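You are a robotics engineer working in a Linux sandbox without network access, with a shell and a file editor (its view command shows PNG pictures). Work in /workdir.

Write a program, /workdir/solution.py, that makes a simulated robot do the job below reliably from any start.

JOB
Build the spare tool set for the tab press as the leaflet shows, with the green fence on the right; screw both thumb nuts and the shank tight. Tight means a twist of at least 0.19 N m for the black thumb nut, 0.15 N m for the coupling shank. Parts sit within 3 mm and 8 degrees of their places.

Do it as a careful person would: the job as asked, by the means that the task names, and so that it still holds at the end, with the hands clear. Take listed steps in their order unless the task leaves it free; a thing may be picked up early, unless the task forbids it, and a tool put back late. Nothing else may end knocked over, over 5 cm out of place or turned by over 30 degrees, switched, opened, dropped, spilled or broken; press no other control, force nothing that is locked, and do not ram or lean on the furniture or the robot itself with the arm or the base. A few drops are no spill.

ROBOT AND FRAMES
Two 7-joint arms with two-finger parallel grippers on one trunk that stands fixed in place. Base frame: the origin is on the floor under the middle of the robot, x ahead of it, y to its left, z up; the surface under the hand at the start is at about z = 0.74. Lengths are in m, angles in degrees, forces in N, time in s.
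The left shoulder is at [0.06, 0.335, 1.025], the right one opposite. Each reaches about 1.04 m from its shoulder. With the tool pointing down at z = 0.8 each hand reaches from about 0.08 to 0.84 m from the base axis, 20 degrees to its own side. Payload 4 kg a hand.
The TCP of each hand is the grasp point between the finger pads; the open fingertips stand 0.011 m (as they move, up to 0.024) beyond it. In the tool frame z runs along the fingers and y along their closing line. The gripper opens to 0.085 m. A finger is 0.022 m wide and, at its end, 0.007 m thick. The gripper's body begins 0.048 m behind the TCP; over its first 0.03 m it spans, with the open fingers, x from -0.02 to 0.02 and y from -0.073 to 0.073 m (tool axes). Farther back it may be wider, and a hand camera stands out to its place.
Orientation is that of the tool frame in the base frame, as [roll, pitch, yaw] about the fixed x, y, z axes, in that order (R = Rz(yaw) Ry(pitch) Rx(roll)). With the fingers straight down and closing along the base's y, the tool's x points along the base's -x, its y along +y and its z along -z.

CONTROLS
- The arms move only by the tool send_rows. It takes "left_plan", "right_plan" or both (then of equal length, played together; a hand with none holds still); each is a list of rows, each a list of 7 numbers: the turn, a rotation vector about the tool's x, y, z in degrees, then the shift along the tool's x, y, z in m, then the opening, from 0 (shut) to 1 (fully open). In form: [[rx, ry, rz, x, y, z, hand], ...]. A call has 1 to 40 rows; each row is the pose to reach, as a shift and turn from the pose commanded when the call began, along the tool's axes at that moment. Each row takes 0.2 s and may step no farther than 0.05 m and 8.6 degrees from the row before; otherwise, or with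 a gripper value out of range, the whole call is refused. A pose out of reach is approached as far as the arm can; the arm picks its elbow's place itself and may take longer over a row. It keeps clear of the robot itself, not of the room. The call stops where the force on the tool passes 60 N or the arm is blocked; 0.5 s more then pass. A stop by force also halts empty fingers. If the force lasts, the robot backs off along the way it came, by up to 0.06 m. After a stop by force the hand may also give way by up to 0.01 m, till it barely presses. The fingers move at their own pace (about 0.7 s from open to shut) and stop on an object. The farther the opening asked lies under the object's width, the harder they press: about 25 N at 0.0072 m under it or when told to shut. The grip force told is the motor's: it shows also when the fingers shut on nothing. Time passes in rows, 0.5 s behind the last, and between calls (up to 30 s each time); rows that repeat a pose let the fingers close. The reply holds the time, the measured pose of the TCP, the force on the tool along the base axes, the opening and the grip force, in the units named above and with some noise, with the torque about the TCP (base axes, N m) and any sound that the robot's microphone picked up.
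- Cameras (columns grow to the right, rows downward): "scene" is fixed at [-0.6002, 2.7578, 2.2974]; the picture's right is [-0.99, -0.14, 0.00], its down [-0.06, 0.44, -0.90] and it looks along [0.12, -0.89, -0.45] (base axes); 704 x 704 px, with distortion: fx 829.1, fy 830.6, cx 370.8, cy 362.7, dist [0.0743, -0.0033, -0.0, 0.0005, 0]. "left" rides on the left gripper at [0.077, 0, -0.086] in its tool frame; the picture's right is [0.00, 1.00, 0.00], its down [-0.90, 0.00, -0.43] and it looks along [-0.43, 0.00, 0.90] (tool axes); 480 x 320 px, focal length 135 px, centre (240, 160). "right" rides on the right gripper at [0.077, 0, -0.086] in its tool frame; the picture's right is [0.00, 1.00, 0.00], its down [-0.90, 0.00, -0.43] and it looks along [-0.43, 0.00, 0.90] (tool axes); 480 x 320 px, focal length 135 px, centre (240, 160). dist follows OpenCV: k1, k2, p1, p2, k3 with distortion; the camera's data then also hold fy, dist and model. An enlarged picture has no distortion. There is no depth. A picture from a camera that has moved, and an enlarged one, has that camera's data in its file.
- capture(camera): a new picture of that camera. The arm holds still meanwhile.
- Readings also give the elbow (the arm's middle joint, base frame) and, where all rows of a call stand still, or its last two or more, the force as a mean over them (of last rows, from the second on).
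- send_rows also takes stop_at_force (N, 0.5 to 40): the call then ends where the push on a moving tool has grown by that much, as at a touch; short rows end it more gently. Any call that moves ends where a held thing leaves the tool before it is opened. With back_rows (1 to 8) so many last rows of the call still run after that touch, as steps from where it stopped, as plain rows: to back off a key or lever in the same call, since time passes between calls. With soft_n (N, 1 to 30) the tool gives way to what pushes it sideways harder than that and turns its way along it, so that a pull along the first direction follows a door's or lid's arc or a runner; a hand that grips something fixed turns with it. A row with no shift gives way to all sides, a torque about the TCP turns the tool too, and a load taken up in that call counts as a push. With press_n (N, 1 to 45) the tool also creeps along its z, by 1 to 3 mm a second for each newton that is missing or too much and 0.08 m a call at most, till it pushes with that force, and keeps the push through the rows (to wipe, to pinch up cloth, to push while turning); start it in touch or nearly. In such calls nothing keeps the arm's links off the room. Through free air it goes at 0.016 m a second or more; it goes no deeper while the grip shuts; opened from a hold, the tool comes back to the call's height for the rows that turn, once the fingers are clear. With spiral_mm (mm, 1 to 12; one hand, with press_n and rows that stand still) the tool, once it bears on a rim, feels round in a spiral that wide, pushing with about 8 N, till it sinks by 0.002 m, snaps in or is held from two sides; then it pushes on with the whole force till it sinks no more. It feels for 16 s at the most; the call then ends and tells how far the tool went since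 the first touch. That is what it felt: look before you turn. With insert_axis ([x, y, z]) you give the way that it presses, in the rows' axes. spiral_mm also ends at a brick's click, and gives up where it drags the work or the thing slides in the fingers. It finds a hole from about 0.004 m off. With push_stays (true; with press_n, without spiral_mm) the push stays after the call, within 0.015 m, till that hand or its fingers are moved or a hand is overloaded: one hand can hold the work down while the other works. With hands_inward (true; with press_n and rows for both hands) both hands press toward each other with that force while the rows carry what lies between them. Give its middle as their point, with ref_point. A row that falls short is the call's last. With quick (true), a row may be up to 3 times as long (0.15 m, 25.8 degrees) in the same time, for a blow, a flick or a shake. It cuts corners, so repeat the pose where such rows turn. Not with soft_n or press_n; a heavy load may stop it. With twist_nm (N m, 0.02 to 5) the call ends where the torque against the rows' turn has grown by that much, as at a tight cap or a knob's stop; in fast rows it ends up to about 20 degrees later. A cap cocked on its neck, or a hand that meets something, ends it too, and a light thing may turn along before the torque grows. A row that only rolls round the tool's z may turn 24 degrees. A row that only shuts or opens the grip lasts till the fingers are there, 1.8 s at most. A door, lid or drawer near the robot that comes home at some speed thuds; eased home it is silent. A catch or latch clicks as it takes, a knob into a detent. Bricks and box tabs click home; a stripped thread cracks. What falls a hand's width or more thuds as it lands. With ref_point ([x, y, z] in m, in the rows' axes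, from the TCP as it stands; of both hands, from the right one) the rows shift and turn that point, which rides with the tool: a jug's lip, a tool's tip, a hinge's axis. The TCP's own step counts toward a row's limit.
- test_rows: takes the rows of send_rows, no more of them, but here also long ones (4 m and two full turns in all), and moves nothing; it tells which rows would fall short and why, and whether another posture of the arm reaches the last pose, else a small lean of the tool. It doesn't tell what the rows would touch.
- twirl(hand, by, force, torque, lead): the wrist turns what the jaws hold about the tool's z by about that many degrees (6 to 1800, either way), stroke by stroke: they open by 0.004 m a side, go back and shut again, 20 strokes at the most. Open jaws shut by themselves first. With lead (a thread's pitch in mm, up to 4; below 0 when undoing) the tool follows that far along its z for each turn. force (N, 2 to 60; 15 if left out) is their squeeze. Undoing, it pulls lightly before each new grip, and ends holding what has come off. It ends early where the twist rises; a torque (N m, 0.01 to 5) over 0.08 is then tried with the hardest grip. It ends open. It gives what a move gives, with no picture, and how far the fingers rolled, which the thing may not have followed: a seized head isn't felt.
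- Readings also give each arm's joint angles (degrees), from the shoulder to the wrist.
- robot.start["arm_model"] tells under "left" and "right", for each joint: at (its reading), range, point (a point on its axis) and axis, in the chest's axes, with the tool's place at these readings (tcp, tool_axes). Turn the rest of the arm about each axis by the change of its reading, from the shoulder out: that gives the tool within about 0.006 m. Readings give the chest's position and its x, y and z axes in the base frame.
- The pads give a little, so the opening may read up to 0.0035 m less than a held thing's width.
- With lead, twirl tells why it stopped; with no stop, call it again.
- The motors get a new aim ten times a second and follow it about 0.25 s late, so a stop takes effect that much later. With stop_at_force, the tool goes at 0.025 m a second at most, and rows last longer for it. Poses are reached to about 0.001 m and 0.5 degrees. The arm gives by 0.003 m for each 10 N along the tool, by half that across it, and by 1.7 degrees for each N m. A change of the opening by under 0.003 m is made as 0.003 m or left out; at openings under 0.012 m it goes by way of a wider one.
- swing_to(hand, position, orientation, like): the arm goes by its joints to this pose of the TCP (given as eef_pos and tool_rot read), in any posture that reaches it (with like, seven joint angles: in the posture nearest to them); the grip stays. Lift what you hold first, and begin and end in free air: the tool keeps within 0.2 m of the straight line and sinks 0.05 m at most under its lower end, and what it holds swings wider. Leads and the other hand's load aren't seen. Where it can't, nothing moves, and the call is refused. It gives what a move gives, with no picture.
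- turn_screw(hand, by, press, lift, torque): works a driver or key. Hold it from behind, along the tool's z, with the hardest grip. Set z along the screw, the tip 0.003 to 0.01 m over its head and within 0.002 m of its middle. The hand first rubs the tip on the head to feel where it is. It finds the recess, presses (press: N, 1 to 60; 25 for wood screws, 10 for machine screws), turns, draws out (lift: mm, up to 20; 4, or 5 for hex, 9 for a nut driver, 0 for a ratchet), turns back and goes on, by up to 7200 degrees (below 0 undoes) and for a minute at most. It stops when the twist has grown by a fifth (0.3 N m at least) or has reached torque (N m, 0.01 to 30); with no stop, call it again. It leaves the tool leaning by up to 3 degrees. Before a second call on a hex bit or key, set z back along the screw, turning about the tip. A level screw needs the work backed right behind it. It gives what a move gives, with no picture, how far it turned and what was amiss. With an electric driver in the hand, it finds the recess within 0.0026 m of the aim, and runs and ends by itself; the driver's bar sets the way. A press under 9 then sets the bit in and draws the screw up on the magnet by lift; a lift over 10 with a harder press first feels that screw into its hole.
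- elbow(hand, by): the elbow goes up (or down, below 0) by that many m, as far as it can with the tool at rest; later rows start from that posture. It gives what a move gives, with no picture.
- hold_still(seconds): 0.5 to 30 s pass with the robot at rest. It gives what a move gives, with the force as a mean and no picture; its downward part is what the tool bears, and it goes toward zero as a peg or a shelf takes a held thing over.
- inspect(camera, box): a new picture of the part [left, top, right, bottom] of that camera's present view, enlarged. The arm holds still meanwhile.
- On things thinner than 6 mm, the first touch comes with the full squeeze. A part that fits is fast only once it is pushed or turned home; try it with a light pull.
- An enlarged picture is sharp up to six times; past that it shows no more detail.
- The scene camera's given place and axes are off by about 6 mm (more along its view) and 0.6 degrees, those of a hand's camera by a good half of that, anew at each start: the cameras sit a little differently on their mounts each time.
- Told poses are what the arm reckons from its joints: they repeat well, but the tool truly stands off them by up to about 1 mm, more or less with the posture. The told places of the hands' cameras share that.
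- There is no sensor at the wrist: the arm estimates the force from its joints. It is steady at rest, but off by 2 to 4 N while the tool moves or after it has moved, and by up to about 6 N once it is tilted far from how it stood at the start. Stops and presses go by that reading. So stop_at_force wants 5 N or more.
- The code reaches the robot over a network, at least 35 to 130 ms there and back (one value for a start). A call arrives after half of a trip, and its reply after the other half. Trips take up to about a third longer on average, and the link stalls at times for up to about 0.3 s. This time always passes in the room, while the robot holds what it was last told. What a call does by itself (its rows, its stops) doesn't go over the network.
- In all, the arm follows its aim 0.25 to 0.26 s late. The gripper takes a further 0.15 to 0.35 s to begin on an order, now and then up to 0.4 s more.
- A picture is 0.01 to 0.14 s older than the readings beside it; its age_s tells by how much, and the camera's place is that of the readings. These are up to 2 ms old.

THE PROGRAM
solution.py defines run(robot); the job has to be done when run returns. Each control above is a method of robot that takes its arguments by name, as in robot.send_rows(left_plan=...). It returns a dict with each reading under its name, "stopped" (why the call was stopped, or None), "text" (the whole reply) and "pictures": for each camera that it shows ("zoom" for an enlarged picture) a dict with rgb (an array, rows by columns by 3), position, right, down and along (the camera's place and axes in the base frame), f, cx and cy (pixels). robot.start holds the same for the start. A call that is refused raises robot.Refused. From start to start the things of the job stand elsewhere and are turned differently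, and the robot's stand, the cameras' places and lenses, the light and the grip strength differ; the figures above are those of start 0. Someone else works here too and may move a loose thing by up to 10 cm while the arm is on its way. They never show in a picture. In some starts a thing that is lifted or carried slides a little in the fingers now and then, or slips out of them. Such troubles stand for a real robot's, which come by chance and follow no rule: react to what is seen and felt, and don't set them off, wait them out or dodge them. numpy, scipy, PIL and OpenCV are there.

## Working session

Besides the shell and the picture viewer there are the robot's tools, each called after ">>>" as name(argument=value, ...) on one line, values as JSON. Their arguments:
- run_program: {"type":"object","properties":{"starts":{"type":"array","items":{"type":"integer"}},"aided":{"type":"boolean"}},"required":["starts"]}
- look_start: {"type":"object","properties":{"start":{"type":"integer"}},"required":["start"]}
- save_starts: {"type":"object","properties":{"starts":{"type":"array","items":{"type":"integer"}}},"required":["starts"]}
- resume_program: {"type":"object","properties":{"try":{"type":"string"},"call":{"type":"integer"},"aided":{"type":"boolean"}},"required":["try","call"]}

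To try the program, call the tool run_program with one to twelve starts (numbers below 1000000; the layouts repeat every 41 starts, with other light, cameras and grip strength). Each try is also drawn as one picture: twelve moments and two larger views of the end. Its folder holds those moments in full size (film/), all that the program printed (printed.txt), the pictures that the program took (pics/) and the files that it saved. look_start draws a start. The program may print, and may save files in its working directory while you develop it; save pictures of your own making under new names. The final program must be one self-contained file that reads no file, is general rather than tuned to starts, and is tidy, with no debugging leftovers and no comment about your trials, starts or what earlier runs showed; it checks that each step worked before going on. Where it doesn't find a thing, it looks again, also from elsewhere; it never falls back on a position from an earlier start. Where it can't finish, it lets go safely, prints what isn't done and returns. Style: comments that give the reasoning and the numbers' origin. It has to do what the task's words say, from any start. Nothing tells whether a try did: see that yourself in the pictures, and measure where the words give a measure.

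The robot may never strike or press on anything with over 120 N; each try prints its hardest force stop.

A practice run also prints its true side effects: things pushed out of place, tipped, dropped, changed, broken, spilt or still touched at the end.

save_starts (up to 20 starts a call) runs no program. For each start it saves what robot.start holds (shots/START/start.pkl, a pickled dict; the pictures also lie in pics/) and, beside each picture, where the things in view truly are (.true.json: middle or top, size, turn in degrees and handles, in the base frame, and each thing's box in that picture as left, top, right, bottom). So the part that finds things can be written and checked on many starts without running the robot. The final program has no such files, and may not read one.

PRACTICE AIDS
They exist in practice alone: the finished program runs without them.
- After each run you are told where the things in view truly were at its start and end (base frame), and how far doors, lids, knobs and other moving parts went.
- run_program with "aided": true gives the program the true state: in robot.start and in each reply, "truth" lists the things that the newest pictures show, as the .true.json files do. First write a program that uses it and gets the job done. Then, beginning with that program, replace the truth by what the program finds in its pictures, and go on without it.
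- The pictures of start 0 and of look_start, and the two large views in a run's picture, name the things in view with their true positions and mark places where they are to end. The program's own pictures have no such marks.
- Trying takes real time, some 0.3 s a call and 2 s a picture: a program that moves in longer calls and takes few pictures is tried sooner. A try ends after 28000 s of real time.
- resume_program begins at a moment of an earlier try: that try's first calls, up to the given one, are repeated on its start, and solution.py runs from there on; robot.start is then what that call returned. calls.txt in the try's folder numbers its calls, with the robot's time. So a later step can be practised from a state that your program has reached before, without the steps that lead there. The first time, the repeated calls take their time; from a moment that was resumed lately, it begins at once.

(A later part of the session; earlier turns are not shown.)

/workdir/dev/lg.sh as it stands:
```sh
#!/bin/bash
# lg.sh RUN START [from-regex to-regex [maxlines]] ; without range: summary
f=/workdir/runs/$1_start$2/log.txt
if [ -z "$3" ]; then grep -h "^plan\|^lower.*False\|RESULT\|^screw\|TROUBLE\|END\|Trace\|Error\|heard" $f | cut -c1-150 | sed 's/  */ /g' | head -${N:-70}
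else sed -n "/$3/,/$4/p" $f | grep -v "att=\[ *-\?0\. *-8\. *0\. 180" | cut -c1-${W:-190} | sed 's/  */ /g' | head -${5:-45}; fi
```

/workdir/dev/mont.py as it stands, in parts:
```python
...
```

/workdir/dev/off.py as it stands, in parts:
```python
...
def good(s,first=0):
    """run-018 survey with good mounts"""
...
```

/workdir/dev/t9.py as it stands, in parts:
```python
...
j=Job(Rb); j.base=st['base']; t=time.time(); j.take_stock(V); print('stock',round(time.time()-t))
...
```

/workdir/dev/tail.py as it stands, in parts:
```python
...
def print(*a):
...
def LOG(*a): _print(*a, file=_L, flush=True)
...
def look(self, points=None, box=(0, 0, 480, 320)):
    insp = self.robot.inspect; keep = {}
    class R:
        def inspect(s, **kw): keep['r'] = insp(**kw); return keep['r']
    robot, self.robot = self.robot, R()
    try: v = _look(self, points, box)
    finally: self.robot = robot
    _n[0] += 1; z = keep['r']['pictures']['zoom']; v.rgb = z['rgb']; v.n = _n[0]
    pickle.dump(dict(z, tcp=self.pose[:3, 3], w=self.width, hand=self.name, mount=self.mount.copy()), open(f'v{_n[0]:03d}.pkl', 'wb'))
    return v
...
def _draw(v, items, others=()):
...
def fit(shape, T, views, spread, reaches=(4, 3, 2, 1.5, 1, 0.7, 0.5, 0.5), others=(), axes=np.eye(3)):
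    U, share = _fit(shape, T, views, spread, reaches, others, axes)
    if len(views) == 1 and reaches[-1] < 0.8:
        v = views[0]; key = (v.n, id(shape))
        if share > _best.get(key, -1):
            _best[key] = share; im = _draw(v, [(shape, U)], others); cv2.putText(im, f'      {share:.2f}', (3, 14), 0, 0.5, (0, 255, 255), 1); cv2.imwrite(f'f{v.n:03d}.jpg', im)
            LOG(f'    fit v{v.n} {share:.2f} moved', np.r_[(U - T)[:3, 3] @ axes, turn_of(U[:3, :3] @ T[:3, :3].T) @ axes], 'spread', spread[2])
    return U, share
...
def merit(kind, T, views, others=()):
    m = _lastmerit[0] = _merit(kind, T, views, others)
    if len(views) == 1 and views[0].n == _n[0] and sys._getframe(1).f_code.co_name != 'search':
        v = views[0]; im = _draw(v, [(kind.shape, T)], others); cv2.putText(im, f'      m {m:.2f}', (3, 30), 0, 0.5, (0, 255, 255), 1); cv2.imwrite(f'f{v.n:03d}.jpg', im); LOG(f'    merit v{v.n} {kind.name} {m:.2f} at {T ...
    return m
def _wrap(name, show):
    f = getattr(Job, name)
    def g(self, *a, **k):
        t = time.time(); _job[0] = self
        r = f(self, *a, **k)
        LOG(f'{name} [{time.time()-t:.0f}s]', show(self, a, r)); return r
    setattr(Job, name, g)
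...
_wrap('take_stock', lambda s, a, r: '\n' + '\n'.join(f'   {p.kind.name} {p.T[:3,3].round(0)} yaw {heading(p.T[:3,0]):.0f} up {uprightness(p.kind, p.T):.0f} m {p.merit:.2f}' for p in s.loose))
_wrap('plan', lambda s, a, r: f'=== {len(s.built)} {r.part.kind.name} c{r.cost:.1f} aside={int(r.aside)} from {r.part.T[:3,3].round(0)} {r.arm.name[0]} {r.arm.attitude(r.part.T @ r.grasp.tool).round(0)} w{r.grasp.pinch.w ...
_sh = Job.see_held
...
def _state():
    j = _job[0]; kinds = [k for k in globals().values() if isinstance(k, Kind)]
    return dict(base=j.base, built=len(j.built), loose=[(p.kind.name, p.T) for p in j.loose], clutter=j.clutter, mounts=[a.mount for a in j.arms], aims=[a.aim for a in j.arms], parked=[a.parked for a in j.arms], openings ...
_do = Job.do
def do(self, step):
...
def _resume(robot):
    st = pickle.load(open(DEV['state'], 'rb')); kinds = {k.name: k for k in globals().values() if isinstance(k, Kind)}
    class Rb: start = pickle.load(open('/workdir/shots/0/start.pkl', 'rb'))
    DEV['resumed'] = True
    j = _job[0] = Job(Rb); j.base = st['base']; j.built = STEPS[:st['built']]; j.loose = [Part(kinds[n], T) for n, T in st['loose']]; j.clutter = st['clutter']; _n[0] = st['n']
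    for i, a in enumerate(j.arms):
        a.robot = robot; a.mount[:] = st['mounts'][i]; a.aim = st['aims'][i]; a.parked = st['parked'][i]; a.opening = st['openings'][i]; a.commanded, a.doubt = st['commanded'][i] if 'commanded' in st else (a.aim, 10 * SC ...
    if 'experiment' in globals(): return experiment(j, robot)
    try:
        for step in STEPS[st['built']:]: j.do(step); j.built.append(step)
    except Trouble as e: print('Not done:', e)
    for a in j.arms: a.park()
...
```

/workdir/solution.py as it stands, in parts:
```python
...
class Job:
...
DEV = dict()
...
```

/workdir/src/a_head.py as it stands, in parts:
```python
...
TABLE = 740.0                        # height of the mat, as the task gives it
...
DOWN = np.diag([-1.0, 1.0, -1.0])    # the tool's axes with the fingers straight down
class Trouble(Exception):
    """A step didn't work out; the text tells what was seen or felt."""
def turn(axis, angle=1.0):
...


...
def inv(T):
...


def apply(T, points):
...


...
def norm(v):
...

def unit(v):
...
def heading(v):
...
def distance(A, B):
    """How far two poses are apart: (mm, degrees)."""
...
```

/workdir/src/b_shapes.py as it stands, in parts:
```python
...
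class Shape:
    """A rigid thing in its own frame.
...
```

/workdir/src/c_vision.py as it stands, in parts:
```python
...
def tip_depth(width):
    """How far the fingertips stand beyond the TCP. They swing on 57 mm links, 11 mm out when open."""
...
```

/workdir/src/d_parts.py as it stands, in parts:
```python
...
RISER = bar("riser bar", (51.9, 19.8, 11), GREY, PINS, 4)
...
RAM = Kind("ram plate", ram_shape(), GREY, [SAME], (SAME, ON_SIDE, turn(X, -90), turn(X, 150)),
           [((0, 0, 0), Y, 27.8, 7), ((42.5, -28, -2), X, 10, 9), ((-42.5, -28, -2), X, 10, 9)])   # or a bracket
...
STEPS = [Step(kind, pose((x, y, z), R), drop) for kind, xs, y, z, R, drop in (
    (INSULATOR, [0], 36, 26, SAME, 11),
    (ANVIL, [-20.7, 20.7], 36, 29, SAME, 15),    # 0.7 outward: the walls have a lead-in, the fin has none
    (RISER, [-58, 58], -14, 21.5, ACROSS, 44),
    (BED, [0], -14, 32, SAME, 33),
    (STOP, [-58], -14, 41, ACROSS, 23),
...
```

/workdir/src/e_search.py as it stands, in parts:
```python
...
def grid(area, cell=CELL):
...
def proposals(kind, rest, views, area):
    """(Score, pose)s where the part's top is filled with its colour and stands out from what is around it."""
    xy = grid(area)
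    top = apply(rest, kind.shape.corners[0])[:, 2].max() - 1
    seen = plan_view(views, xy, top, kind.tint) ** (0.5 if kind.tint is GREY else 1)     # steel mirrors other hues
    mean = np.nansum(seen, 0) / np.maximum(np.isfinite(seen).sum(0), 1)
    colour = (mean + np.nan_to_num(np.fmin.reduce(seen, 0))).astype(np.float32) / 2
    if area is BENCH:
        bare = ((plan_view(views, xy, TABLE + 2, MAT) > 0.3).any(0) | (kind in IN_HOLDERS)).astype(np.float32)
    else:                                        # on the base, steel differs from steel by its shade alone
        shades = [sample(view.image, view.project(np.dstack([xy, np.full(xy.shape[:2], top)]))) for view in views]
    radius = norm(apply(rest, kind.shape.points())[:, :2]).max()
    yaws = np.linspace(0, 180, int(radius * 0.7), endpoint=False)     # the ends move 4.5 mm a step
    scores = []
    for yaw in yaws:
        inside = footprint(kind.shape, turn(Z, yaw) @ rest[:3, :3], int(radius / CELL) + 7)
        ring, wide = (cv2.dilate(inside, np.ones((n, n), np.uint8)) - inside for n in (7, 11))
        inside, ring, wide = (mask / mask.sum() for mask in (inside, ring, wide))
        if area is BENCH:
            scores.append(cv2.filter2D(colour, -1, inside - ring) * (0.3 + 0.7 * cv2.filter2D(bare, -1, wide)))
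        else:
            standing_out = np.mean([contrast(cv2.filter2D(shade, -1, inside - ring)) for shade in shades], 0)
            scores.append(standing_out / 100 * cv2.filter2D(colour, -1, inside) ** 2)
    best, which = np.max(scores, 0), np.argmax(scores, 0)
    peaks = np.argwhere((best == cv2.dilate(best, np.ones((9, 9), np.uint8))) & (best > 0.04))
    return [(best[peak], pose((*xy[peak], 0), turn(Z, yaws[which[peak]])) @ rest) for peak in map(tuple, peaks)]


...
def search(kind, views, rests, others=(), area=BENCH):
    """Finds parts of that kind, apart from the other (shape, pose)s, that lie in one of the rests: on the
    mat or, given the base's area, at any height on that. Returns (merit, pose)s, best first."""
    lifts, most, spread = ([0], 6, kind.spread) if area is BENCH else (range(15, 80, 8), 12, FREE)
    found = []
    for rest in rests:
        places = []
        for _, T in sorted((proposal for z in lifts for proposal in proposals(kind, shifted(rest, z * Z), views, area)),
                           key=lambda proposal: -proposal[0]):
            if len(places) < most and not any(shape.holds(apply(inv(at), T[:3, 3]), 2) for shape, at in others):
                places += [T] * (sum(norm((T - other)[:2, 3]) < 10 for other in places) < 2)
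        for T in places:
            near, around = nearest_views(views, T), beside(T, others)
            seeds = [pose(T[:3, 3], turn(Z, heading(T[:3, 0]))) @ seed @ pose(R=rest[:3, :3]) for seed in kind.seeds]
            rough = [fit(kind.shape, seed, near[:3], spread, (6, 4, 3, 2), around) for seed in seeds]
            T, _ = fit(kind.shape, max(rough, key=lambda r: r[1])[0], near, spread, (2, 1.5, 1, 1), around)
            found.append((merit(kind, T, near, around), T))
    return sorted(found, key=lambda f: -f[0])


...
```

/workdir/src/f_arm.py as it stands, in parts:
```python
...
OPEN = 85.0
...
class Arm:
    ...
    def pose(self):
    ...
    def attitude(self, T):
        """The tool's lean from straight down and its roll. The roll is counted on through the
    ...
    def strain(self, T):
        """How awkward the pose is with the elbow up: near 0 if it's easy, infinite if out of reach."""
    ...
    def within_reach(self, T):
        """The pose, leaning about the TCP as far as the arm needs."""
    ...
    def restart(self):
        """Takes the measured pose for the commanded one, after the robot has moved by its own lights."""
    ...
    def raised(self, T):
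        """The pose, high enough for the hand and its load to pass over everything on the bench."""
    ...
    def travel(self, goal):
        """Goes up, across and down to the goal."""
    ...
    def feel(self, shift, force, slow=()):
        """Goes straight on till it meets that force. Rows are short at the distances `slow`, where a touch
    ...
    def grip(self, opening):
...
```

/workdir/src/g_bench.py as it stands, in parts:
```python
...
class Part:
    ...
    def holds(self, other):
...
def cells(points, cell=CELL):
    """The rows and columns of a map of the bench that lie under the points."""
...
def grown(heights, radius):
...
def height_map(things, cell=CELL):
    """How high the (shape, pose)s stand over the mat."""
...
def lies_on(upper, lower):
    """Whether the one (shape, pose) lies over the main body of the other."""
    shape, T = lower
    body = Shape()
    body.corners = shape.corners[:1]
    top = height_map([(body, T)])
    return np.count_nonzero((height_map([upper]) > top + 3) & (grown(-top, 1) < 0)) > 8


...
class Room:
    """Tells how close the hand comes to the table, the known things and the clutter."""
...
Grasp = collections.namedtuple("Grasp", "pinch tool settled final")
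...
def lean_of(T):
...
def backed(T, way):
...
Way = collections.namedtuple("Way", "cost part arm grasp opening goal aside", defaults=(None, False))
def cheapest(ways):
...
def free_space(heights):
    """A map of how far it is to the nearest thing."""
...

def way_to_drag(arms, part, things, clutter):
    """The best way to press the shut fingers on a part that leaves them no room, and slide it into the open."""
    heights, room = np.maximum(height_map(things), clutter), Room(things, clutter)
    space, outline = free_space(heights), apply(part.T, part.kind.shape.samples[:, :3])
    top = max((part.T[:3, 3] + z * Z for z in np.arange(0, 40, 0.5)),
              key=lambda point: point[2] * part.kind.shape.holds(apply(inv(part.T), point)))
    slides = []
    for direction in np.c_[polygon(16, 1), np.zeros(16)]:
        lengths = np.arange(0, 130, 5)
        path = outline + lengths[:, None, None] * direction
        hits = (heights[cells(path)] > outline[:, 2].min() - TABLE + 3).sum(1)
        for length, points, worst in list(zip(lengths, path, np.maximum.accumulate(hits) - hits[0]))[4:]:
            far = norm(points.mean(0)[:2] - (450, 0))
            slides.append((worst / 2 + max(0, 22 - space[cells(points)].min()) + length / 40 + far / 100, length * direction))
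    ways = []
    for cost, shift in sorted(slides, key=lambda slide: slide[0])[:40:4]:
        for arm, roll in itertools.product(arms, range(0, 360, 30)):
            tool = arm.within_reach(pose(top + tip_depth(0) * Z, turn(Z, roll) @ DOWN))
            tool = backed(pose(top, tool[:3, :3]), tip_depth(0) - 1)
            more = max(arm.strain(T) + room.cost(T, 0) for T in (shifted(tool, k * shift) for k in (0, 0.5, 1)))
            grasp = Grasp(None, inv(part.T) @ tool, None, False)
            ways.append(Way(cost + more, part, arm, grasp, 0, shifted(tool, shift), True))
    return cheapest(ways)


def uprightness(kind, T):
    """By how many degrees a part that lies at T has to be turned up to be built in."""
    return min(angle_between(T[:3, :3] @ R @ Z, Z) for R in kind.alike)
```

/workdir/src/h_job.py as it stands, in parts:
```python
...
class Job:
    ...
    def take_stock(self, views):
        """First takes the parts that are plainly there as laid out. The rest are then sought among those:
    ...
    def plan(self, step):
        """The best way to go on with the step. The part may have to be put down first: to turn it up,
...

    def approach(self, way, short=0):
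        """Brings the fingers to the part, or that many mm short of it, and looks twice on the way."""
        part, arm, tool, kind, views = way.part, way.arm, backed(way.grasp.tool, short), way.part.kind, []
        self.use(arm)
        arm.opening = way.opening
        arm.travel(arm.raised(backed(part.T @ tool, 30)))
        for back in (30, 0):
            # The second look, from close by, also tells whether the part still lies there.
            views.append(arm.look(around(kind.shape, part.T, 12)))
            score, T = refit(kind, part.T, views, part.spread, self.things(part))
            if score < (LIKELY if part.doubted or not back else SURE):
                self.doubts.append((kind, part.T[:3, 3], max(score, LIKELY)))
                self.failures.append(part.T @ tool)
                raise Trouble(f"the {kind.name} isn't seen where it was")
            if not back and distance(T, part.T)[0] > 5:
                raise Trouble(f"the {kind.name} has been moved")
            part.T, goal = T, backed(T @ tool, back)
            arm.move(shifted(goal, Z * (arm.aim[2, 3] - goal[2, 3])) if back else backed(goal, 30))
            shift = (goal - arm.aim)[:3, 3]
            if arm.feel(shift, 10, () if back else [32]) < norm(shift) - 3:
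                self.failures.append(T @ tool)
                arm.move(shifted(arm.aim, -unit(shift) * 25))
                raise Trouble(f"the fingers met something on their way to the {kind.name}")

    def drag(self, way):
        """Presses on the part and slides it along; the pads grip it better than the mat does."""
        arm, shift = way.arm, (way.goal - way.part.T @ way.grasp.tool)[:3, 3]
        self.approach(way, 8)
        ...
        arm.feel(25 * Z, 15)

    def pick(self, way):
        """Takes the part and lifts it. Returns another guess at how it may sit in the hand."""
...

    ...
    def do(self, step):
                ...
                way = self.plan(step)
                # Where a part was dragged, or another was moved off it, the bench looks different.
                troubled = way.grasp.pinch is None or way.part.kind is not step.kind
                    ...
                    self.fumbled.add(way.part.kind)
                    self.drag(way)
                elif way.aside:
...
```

```bash
cd /workdir; python3 - <<'E'
p='/workdir/src/g_bench.py'; s=open(p).read()
s=s.replace('''    """Whether the one (shape, pose) lies over the main body of the other."""
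    shape, T = lower
    body = Shape()
    body.corners = shape.corners[:1]
    top = height_map([(body, T)])
    return np.count_nonzero((height_map([upper]) > top + 3) & (grown(-top, 1) < 0)) > 8
''','''    """Whether the one (shape, pose) lies over the other, by more than the maps can be off."""
    top = height_map([lower])
    return np.count_nonzero((height_map([upper]) > top + 3) & (grown(-top, 1) < 0)) > 8
''')
open(p,'w').write(s)
p='/workdir/src/e_search.py'; s=open(p).read()
s=s.replace('''    xy = grid(area)
    top = apply(rest, kind.shape.corners[0])[:, 2].max() - 1
''','''    xy, solids = grid(area), [apply(rest, corners) for corners in kind.shape.corners]
    sizes = [np.ptp(corners[:, :2], axis=0).prod() for corners in solids]
    top = max(corners[:, 2].max() for corners, size in zip(solids, sizes) if size > max(sizes) / 2) - 1
''')
open(p,'w').write(s)

p='/workdir/dev/tail.py'; s=open(p).read()
s=s.replace("""w{r.grasp.pinch.width:.0f} skew {distance(r.grasp.tool, r.grasp.settled)[1]:.0f} to""","""{"DRAG" if r.grasp.pinch is None else f"w{r.grasp.pinch.width:.0f} skew {distance(r.grasp.tool, r.grasp.settled)[1]:.0f}"} to""")
s=s.replace("""_wrap('plan', lambda s, a, r: f'===""","""_wrap('plan', lambda s, a, r: f'''===""").replace("""{r.arm.attitude(r.goal).round(0)}')""","""{r.arm.attitude(r.goal).round(0)}''')""")
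s=s.replace("if len(views) == 1 and views[0].n == _n[0] and sys._getframe(1).f_code.co_name != 'search':","if sys._getframe(1).f_code.co_name == 'see_placed':")
s=s.replace("if len(views) == 1 and reaches[-1] < 0.8:","if len(views) == 1 and reaches[-1] < 0.8 and len(reaches) != 7 or len(views) == 1 and reaches[0] < 4 and reaches[-1] < 0.8:")
s=s.replace("def _wrap(name, show):","""_refit = refit
def refit(kind, T0, views, spread, others):
    m, T = _refit(kind, T0, views, spread, others); v = views[-1]
    im = _draw(v, [(kind.shape, T)], others); cv2.putText(im, f'      m {m:.2f}', (3, 30), 0, 0.5, (0, 255, 255), 1); cv2.imwrite(f'f{v.n:03d}.jpg', im); LOG(f'    merit v{v.n} {kind.name} {m:.2f} at {T[:3,3].round(1)} up {uprightness(kind, T):.0f} moved {distance(T, T0)[0]:.1f}')
    return m, T
_truth = {}
def _note(reply):
    for t in reply.get('truth') or []: _truth[t['name'], round(t['centre'][0], 2), round(t['centre'][1], 2)] = t
_sv = Job.survey
def survey(self):
    _truth.clear(); pickle.dump(_state() if _job[0] else None, open(f'survey{_n[0]:04d}.pk', 'wb')); _sv(self)
    pickle.dump(dict(truth=list(_truth.values()), n=_n[0]), open(f'truth{_n[0]:04d}.pk', 'wb'))
    for k in self.carried & {s.kind for s in STEPS[len(self.built):]}:
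        w = k.name.split()[-1 if k is not RAM else 0]
        for t in _truth.values():
            if t['name'].endswith(w) or k is RAM and w in t['name'] or k is RISER and 'riser' in t['name']: LOG('   truth', t['name'], [round(1000 * x) for x in t['centre']], 'yaw', t.get('yaw'), 'tilt', t.get('tilt'))
Job.survey = survey
_bi = Job.build_in; _drops = {}
def build_in(self, way, step, guesses):
    if 'drops' in DEV and not _drops:
        rng = np.random.default_rng(int(abs(self.arms[0].focal * 1000 + self.arms[0].shoulder.sum() * 1000 + self.base[0, 3])) + DEV.get('seed', 0)); _drops[-1] = None
        for i in DEV['drops'] if isinstance(DEV['drops'], list) else rng.choice(DEV.get('among', 16), DEV['drops'], replace=False): _drops[int(i)] = rng.uniform((-110, -85), (110, 85))
    xy = _drops.pop(len(self.built), None)
    if xy is None: return _bi(self, way, step, guesses)
    arm = way.arm; goal = pose(apply(self.base, (*xy, 0)), turn(Z, 25) @ way.goal[:3, :3])
    arm.travel(arm.raised(goal)); arm.grip(OPEN); arm.load = None; LOG(f'DROP {step.kind.name} at base {xy.round()} = {goal[:2,3].round()}')
    raise Trouble('injected drop')
Job.build_in = build_in
def _wrap(name, show):""")
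s=s.replace("    _n[0] += 1; z = keep['r']","    _note(keep['r']); _n[0] += 1; z = keep['r']")
s=s.replace("return dict(base=j.base,","return dict(carried=[k.name for k in j.carried], fumbled=[k.name for k in j.fumbled], base=j.base,")
s=s.replace("    if 'experiment' in globals()","    j.carried = {kinds[n] for n in st.get('carried', [])}; j.fumbled |= {kinds[n] for n in st.get('fumbled', [])}\n    if 'experiment' in globals()")
open(p,'w').write(s)
E
cat build.sh; cat dev/t9.py; cat dev/t12.py; cat dev/x_torque.py | head -12; grep -n "^ *#309\|^ *#31[0-1] \|^ *#30[6-8]" runs/018_start1/log.txt | cut -c1-120; sed -n '308,311p' runs/018_start1/calls.txt | cut -c1-100
```

```text
#!/bin/bash
# ./build.sh final | ./build.sh dev "dict(stop=3)" [extra.py]
cd /workdir
if [ "$1" = final ]; then cat src/*.py > solution.py; else (cat src/*.py; echo; echo "DEV = ${2:-dict()}"; cat dev/tail.py $3) > solution.py; fi
python3 -m py_compile solution.py && wc -l solution.py
from off import *
class Rb: start=pickle.load(open('/workdir/shots/0/start.pkl','rb'))
s=int(sys.argv[2]); V,st=survey_views(sys.argv[1],s)
j=Job(Rb); j.base=st['base']; t=time.time(); j.take_stock(V); print('stock',round(time.time()-t))
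for step in STEPS:
  for k in range(4):
    t=time.time()
    try: r=j.plan(step)
    except Trouble as e: print(e); j.built.append(step); break
    if r.aside or r.cost>5 or len(j.built)>13: print(f'{time.time()-t:.0f}s {len(j.built)} {r.part.kind.name} c{r.cost:.1f} aside={int(r.aside)} from {r.part.T[:3,3].round(0)} {r.arm.name[0]} {r.arm.attitude(r.part.T @ r.grasp.tool).round(0)} w{r.grasp.pinch.width:.0f} skew {distance(r.grasp.tool, r.grasp.settled)[1]:.0f} to {r.goal[:3,3].round(0)} {r.arm.attitude(r.goal).round(0)}'.replace('  ',' '))
    if r.aside: r.part.T=r.goal@inv(r.grasp.settled); r.part.moved=True
    else: j.loose.remove(r.part); j.built.append(step); break
from off import *
for a in sys.argv[1:]:
    run,s,*f=a.split(':'); s=int(s); V,st=survey_views(run,s,int(f[0]) if f else 0)
    j=Job(Rb); j.base=st['base']; j.built=STEPS[:int(f[1])] if f else []; t=time.time()
    if len(f)>2: j.fumbled.add(STEPS[int(f[2])].kind)
    j.take_stock(V); tr=truth_of(s); out=[]
    for p in j.loose:
        d=min([norm(np.array(t['centre'][:2])*1000-p.T[:2,3]) for t in tr if p.kind.name in t['name']],default=-1)
        if p.merit<0.5 or d>4 or p.kind is RAM or p.kind is STEPS[len(j.built)].kind: out.append(f'{p.kind.name} {p.T[:3,3].round(0)} up{uprightness(p.kind,p.T):.0f} m{p.merit:.2f} d{d:.0f}')
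    print(a,f'{time.time()-t:.0f}s n={len(j.loose)}',' | '.join(out).replace('  ',' '))
def experiment(j, robot):
    for a in j.arms:
        if not a.parked: a.park()
    for step, mode in ((STEPS[10], 'rows'), (STEPS[11], 'twirl')):
        arm = j.arms[1]; j.use(arm); room = Room(j.assembly()[:1], j.clutter * 0)
        _, goal = way_to_build(arm, upright_grasps(NUT)[0], step, j.base, room); hold = inv(j.base) @ goal
        arm.opening = 50; arm.travel(shifted(goal, 60 * Z)); j.see_base(arm); goal = j.base @ hold
        arm.opening = 34; arm.move(shifted(goal, 20 * Z)); arm.feel(-20 * Z, 10)
        if mode == 'rows':
            arm.grip(0); out = []; ang = 0
            for d in [-1] * 14 + [-3] * 6 + [3] * 5 + [1] * 26:
                ang += d; arm.play([goal @ pose(R=turn(Z, ang))] * 2); out.append((ang, round(turn_of(goal[:3, :3].T @ arm.pose[:3, :3])[2], 1), arm.reply['right_moment'][2]))
347:  #306 t=547.3 (1.7s) r 5  p=[ 435.9 -100.1  943.6] att=[ -0.  -8.   0. 180.] w=0.0 F=[0.8, -0.4, -0.9] Mz=-0.05 
348:  #308 t=549.0 (1.8s) r 5  p=[ 306.1 -100.2  943.1] att=[ -0.  -8.   0. 180.] w=0.0 F=[0.8, -0.6, 0.1] Mz=0.06 
363:  #310 t=582.4 (28.5s) r 13  p=[672.8 -42.1 880.6] att=[  0.   0.  -0. 270.] w=72.5 F=[-0.8, -0.1, 0.4] Mz=0.14 
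308 549.0 s send_rows
309 549.2 s inspect
310 582.4 s send_rows
311 582.5 s inspect
```

```bash
cd /workdir; cat > dev/t9.py <<'E'
from off import *
for s in map(int,sys.argv[1:]):
  V,B=good(s); j=Job(Rb); j.base=B; t=time.time(); j.take_stock(V); out=[f'{s}: stock {time.time()-t:.0f}s n={len(j.loose)} min {min(p.merit for p in j.loose):.2f}']
  for step in STEPS:
    for k in range(5):
      try: r=j.plan(step)
      except Trouble as e: out.append(str(e)); j.built.append(step); break
      if r.aside or r.cost>7: out.append(f'{len(j.built)} {r.part.kind.name[-5:]} c{r.cost:.0f}'+('D' if r.grasp.pinch is None else 'a'*r.aside))
      if r.grasp.pinch is None: r.part.T=r.goal@inv(r.grasp.tool)
      elif r.aside: r.part.T=r.goal@inv(r.grasp.settled); j.carried.add(r.part.kind)
      else: j.loose.remove(r.part); j.built.append(step); break
    else: j.built.append(step); out.append('LOOP')
  print('; '.join(out),f'{time.time()-t:.0f}s')
E
cd dev; export OMP_NUM_THREADS=1 OPENBLAS_NUM_THREADS=1; (python3 t9.py 1 2 3 4 8 9 & python3 t9.py 10 12 13 14 17 & wait) 2>&1 | tail -20; cd ..; cat > dev/x_fresh.py <<'E'
def experiment(j, robot):
    for a in j.arms: a.reply = robot.start; a.restart(); a.parked = False; a.opening = a.width
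    j.clutter = None; step = STEPS[len(j.built)]; j.carried.add(step.kind); j.fumbled.add(step.kind); _n[0] = DEV['n']
    j.do(step); j.built.append(step)
E
./build.sh dev "dict(state='/workdir/runs/018_start1/state05.pk', n=308)" dev/x_fresh.py
```

```text
    V,B=good(s); j=Job(Rb); j.base=B; t=time.time(); j.take_stock(V); out=[f'{s}: stock {time.time()-t:.0f}s n={len(j.loose)} min {min(p.merit for p in j.loose):.2f}']
                                                     ~~~~~~~~~~~~^^^
  File "/workdir/src/h_job.py", line 113, in take_stock
    for score, T in search(kind, views, kind.rests[:1], self.assembly())], PLAIN)
                    ~~~~~~^^^^^^^^^^^^^^^^^^^^^^^^^^^^^^^^^^^^^^^^^^^^^^
  File "/workdir/src/e_search.py", line 119, in search
    places += [T] * (sum(norm((T - other)[:2, 3]) < 10 for other in places) < 2)
              ~~~~^~~~~~~~~~~~~~~~~~~~~~~~~~~~~~~~~~~~~~~~~~~~~~~~~~~~~~~~~~~~~~
TypeError: can't multiply sequence by non-int of type 'numpy.bool'
Traceback (most recent call last):
  File "/workdir/dev/t9.py", line 3, in <module>
    V,B=good(s); j=Job(Rb); j.base=B; t=time.time(); j.take_stock(V); out=[f'{s}: stock {time.time()-t:.0f}s n={len(j.loose)} min {min(p.merit for p in j.loose):.2f}']
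                                                     ~~~~~~~~~~~~^^^
  File "/workdir/src/h_job.py", line 113, in take_stock
    for score, T in search(kind, views, kind.rests[:1], self.assembly())], PLAIN)
                    ~~~~~~^^^^^^^^^^^^^^^^^^^^^^^^^^^^^^^^^^^^^^^^^^^^^^
  File "/workdir/src/e_search.py", line 119, in search
    places += [T] * (sum(norm((T - other)[:2, 3]) < 10 for other in places) < 2)
              ~~~~^~~~~~~~~~~~~~~~~~~~~~~~~~~~~~~~~~~~~~~~~~~~~~~~~~~~~~~~~~~~~~
TypeError: can't multiply sequence by non-int of type 'numpy.bool'
1807 solution.py
```

```bash
cd /workdir; python3 - <<'E'
p='/workdir/src/e_search.py'; s=open(p).read()
s=s.replace('''            if len(places) < most and not any(shape.holds(apply(inv(at), T[:3, 3]), 2) for shape, at in others):
                places += [T] * (sum(norm((T - other)[:2, 3]) < 10 for other in places) < 2)
''','''            if (len(places) < most and sum(norm((T - other)[:2, 3]) < 10 for other in places) < 2
                    and not any(shape.holds(apply(inv(at), T[:3, 3]), 2) for shape, at in others)):
                places.append(T)
''')
open(p,'w').write(s)
E
cd dev; export OMP_NUM_THREADS=1 OPENBLAS_NUM_THREADS=1; (python3 t9.py 1 2 3 4 8 9 & python3 t9.py 10 12 13 14 17 & wait) 2>&1 | tail -14; cd ..;./build.sh dev "dict(state='/workdir/runs/018_start1/state05.pk', n=308)" dev/x_fresh.py
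```

```text
10: stock 38s n=17 min 0.50; 5 plate c4a; 13 leeve c3a; 15 shank c8a 78s
12: stock 46s n=17 min 0.45; 15 shank c8a 78s
13: stock 44s n=17 min 0.30; 5 plate c3a; 15 shank c7a 78s
14: stock 31s n=17 min 0.46; 13 leeve c4a; 15 shank c8a; 16 guard c6a 72s
17: stock 36s n=17 min 0.45; 5 plate c4a; 15 shank c8a 65s
1: stock 40s n=17 min 0.48; 5 plate c3a; 15 shank c7a; 16 guard c8a 77s
2: stock 36s n=17 min 0.52; 14 plate c6a; 15 shank c13a; 16 guard c8 76s
3: stock 40s n=17 min 0.18; 9 plate c3a; 15 shank c23a; 15 shank c7a 79s
4: stock 32s n=17 min 0.35; 5 plate c4a; 15 shank c8a; 16 guard c10 61s
8: stock 35s n=17 min 0.56; 0 lator c3a; 14 plate c5a; 15 shank c8a 62s
9: stock 30s n=17 min 0.36; 5 plate c7a; 15 shank c9a 70s
1808 solution.py
```

>>> resume_program(try="018_start1", call=308, aided=true)

```text
start 1: the program ran to its end; ended at 1958 s after 740 calls; force stops 0; side effects: none; picture: runs/019_start1/film.png
truly, at the start (base frame, m): tool base middle [0.585, -0.045, 0.782], turned -90.0 degrees; anvil insulator middle [0.78, -0.289, 0.75], turned -73.0 degrees; bakelite bed middle [0.71, -0.045, 0.745], turned -90.0 degrees; steel anvil middle [0.607, -0.289, 0.748], turned -107.0 degrees; riser bar middle [0.433, -0.024, 0.745], turned -119.0 degrees; end stop middle [0.404, 0.053, 0.744], turned -113.0 degrees; slotted clamp middle [0.706, 0.101, 0.743], turned -13.0 degrees; setting sleeve middle [0.631, 0.155, 0.762], turned 117.0 degrees; steel anvil middle [0.404, -0.11, 0.748], turned -122.0 degrees; riser bar middle [0.551, 0.218, 0.745], turned 30.0 degrees; side fence middle [0.621, 0.214, 0.744], turned 100.0 degrees; slotted clamp middle [0.554, 0.112, 0.743], turned 2.0 degrees; setting sleeve middle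 [0.648, -0.16, 0.762], turned 19.0 degrees; ram plate middle [0.769, -0.099, 0.765], turned -135.0 degrees; smoked guard middle [0.778, 0.151, 0.769], turned -87.0 degrees; black thumb nut middle [0.641, -0.239, 0.747], turned -179.0 degrees
truly, at the end (base frame, m): tool base middle [0.585, -0.045, 0.782], turned -90.0 degrees; anvil insulator middle [0.622, -0.045, 0.766], turned -90.0 degrees; bakelite bed middle [0.674, -0.042, 0.745], turned -90.0 degrees; steel anvil middle [0.621, -0.024, 0.769], turned -90.0 degrees; riser bar middle [0.572, 0.013, 0.761], turned -90.0 degrees; end stop middle [0.404, 0.053, 0.744], turned -113.0 degrees; slotted clamp middle [0.706, 0.101, 0.743], turned -13.0 degrees; setting sleeve middle [0.631, 0.155, 0.762], turned 117.0 degrees; steel anvil middle [0.621, -0.065, 0.769], turned -90.0 degrees; riser bar middle [0.572, -0.103, 0.761], turned 90.0 degrees; side fence middle [0.621, 0.214, 0.744], turned 100.0 degrees; slotted clamp middle [0.554, 0.112, 0.743], turned 2.0 degrees; setting sleeve middle [0.648, -0.16, 0.762], turned 19.0 degrees; ram plate middle [0.391, -0.033, 0.758], turned 180.0 degrees; smoked guard middle [0.778, 0.151, 0.769], turned -87.0 degrees; black thumb nut middle [0.641, -0.239, 0.747], turned -179.0 degrees
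CRASH ution.py", line 1808, in experiment
    j.do(step); j.built.append(step)
    ~~~~^^^^^^
  File "solution.py", line 1785, in do
    return _do(self, step)
  File "solution.py", line 1643, in do
    raise Trouble(f"the {step.kind.name} can't be built in")
<run_path>.Trouble: the bed can't be built in

built 5
```

```bash
cd /workdir; W=170 dev/lg.sh 019 1 'STEP' 'END' 900 | grep -v "^ *\(insulator\|anvil\|riser\|end stop\|side f\|slotted\|thumb\|sleeve\|shank\|guard\)" | grep -v "swing_to" | head -24
```

```text
STEP 5 after call 308
 #309 t=549.9 (0.9s) l 1 p=[329.9 520. 999.9] att=[ 0. -0. 0. 200.] w=49.9 F=[-1.6, -0.6, 0.1] Mz=-0.05 
take_stock [31s] 
 bed [673. -43. 745.] yaw 90 up 0 m 0.80
 ram plate [390. -38. 759.] yaw 180 up 1 m 0.65
 truth bakelite bed [674, -42, 745] yaw -90.0 tilt 0
plan [1s] === 5 bed c3.6 aside=1 from [673. -43. 745.] r [ 0. -0. 0. 120.] DRAG to [696. -33. 774.] [ 0. -0. 0. 120.]
 #347 t=623.0 (32.1s) r 10 p=[672.6 -43.4 889.7] att=[ 0. -0. 0. 120.] w=0.0 F=[0.3, -1.1, 0.2] Mz=0.03 
 merit v348 bed 0.79 at [673.3 -42.9 745. ] up 0 moved 0.6
 #349 t=624.4 (1.5s) r 2 p=[673.3 -42.9 889.9] att=[ 0. -0. 0. 120.] w=0.0 F=[0.1, -0.6, 0.0] Mz=-0.09 
 #350 t=628.2 (4.6s) r 16 {'stop_at_force': 10} p=[673.5 -42.8 811.5] att=[ 0. -0. 0. 120.] w=0.0 F=[0.1, -0.4, 0.5] Mz=0.21 
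 merit v351 bed 0.45 at [673.2 -42.8 745. ] up 0 moved 0.1
 #352 t=629.7 (1.3s) r 2 p=[673.5 -42.7 812. ] att=[ 0. -0. 0. 120.] w=0.0 F=[0.0, -0.3, 0.5] Mz=0.21 
 #353 t=631.7 (2.8s) r 7 {'stop_at_force': 10} p=[673. -42.4 781.5] att=[ 0. -0. 0. 120.] w=0.0 F=[0.0, -0.2, 0.2] Mz=0.16 
 #354 t=633.8 (2.8s) r 6 {'stop_at_force': 6} p=[673. -42.4 772.9] att=[ 0. -0. 0. 120.] w=0.0 F=[0.4, -1.4, 1.2] Mz=0.18 STOP stopped in row
 #355 t=635.8 (3.3s) r 7 {'press_n': 8} p=[695.9 -33.5 772.9] att=[ 0. -0. 0. 120.] w=0.0 F=[-5.6, -2.6, 8.7] Mz=-0.01 
 #356 t=637.4 (2.5s) r 5 {'stop_at_force': 15} p=[696.4 -33.4 792.7] att=[ 0. -0. 0. 120.] w=0.0 F=[1.3, -0.3, -0.7] Mz=-0.18 
 #357 t=639.8 (2.8s) r 9 p=[696.6 -33.3 954. ] att=[ 1. -2. 0. 120.] w=0.0 F=[0.0, -1.1, -1.4] Mz=0.05 
take_stock [33s] 
 bed [673. -43. 745.] yaw 90 up 0 m 0.82
 ram plate [390. -38. 759.] yaw 180 up 1 m 0.65
 truth bakelite bed [674, -42, 745] yaw -90.0 tilt 0
plan [1s] === 5 bed c3.6 aside=1 from [673. -43. 745.] r [ 0. -0. 0. 120.] DRAG to [696. -33. 774.] [ 0. -0. 0. 120.]
 #393 t=712.6 (27.2s) r 10 p=[672.8 -43.2 889.2] att=[ 0. 0. -0. 120.] w=0.0 F=[0.1, -0.3, -0.7] Mz=0.19 
```

```bash
cd /workdir; python3 - <<'E'
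p='/workdir/src/g_bench.py'; s=open(p).read()
i=s.index('def way_to_drag('); j=s.index('def uprightness(')
s=s[:i]+'''def way_to_push(arms, part, things, clutter):
    """The best way for the shut fingers to push a part into the open, where it leaves them no room to grip."""
    heights, room = np.maximum(height_map(things), clutter), Room(things, clutter)
    space, middle = free_space(heights), part.T[:3, 3]
    outline = apply(part.T, part.kind.shape.samples[:, :3])
    floor, lengths, ways = max(TABLE, outline[:, 2].min()), np.arange(0, 140, 5), []
    for angle in heading(part.T[:3, 0]) + np.arange(0, 360, 22.5):
        ahead, across, _ = turn(Z, angle).T
        hits = (heights[cells(outline + lengths[:, None, None] * ahead)] > floor - TABLE + 3).sum(1)
        ends = middle + lengths[:, None] * ahead
        costs = ((np.maximum.accumulate(hits) - hits[0]) / 2 + lengths / 50 + norm(ends[:, :2] - (450, 0)) / 100
                 + (part.kind.pinches[0].width / 2 + 25 - space[cells(ends)]).clip(0))     # a finger needs 25 mm
        best = 4 + costs[4:].argmin()
        behind = ((middle - outline) @ ahead)[abs((outline - middle) @ across) < 14].max(initial=0) + 17
        tip = (middle - behind * ahead) * (1, 1, 0) + (floor + 2) * Z
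        for arm, roll in itertools.product(arms, range(0, 360, 90)):
            path = [arm.within_reach(pose(tip + way * ahead + tip_depth(0) * Z, turn(Z, angle + roll) @ DOWN))
                    for way in np.linspace(0, lengths[best] + 5, 7)]
            cost = costs[best] + max(arm.strain(T) + lean_of(T) / 2 for T in path[::3])
            if cost < cheapest(ways).cost:
                cost += max(room.cost(T, 0) for T in path)
                ways.append(Way(cost, part, arm, Grasp(None, inv(part.T) @ path[0], None, False), 0, path[-1], True))
    return cheapest(ways)


'''+s[j:]
open(p,'w').write(s)
p='/workdir/src/h_job.py'; s=open(p).read()
i=s.index('    def drag(self'); j=s.index('    def pick(self')
s=s[:i]+'''    def push(self, way):
        arm, shift = way.arm, (way.goal - way.part.T @ way.grasp.tool)[:3, 3]
        self.approach(way)
        arm.feel(shift, 12)                      # the heaviest part weighs 4 N
        arm.feel(-4 * unit(shift), 12)
        arm.feel(30 * Z, 15)

'''+s[j:]
s=s.replace('''    def approach(self, way, short=0):
        """Brings the fingers to the part, or that many mm short of it, and looks twice on the way."""
        part, arm, tool, kind, views = way.part, way.arm, backed(way.grasp.tool, short), way.part.kind, []''','''    def approach(self, way):
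        """Brings the fingers to the part, and looks twice on the way."""
        part, arm, tool, kind, views = way.part, way.arm, way.grasp.tool, way.part.kind, []''')
s=s.replace("way_to_drag","way_to_push").replace("self.drag(way)","self.push(way)").replace("was dragged","was pushed")
open(p,'w').write(s)
E
sed -i 's/DRAG/PUSH/' dev/tail.py; ./build.sh dev "dict(state='/workdir/runs/018_start1/state05.pk', n=308)" dev/x_fresh.py; cd dev; python3 - <<'E'
from off import *
V,B=good(1,228+44); j=Job(Rb); j.base=B; j.built=STEPS[:5]; j.carried={RAM}; j.take_stock(V); t=time.time(); r=j.plan(STEPS[5]); print(r.cost,r.part.T[:3,3],(r.part.T@r.grasp.tool)[:3,3],r.goal[:3,3],r.arm.name,time.time()-t)
E
```

```text
1807 solution.py
28.354771970270992 [672.7 -42.8 745. ] [672.39  52.2  766.5 ] [672.47  27.2  766.5 ] left 0.7405309677124023
```

```bash
cd /workdir; wc -l src/*; cat build.sh
```

```text
   72 src/a_head.py
  171 src/b_shapes.py
  244 src/c_vision.py
  101 src/d_parts.py
  153 src/e_search.py
  226 src/f_arm.py
  233 src/g_bench.py
  458 src/h_job.py
 1658 total
#!/bin/bash
# ./build.sh final | ./build.sh dev "dict(stop=3)" [extra.py]
cd /workdir
if [ "$1" = final ]; then cat src/*.py > solution.py; else (cat src/*.py; echo; echo "DEV = ${2:-dict()}"; cat dev/tail.py $3) > solution.py; fi
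python3 -m py_compile solution.py && wc -l solution.py
```

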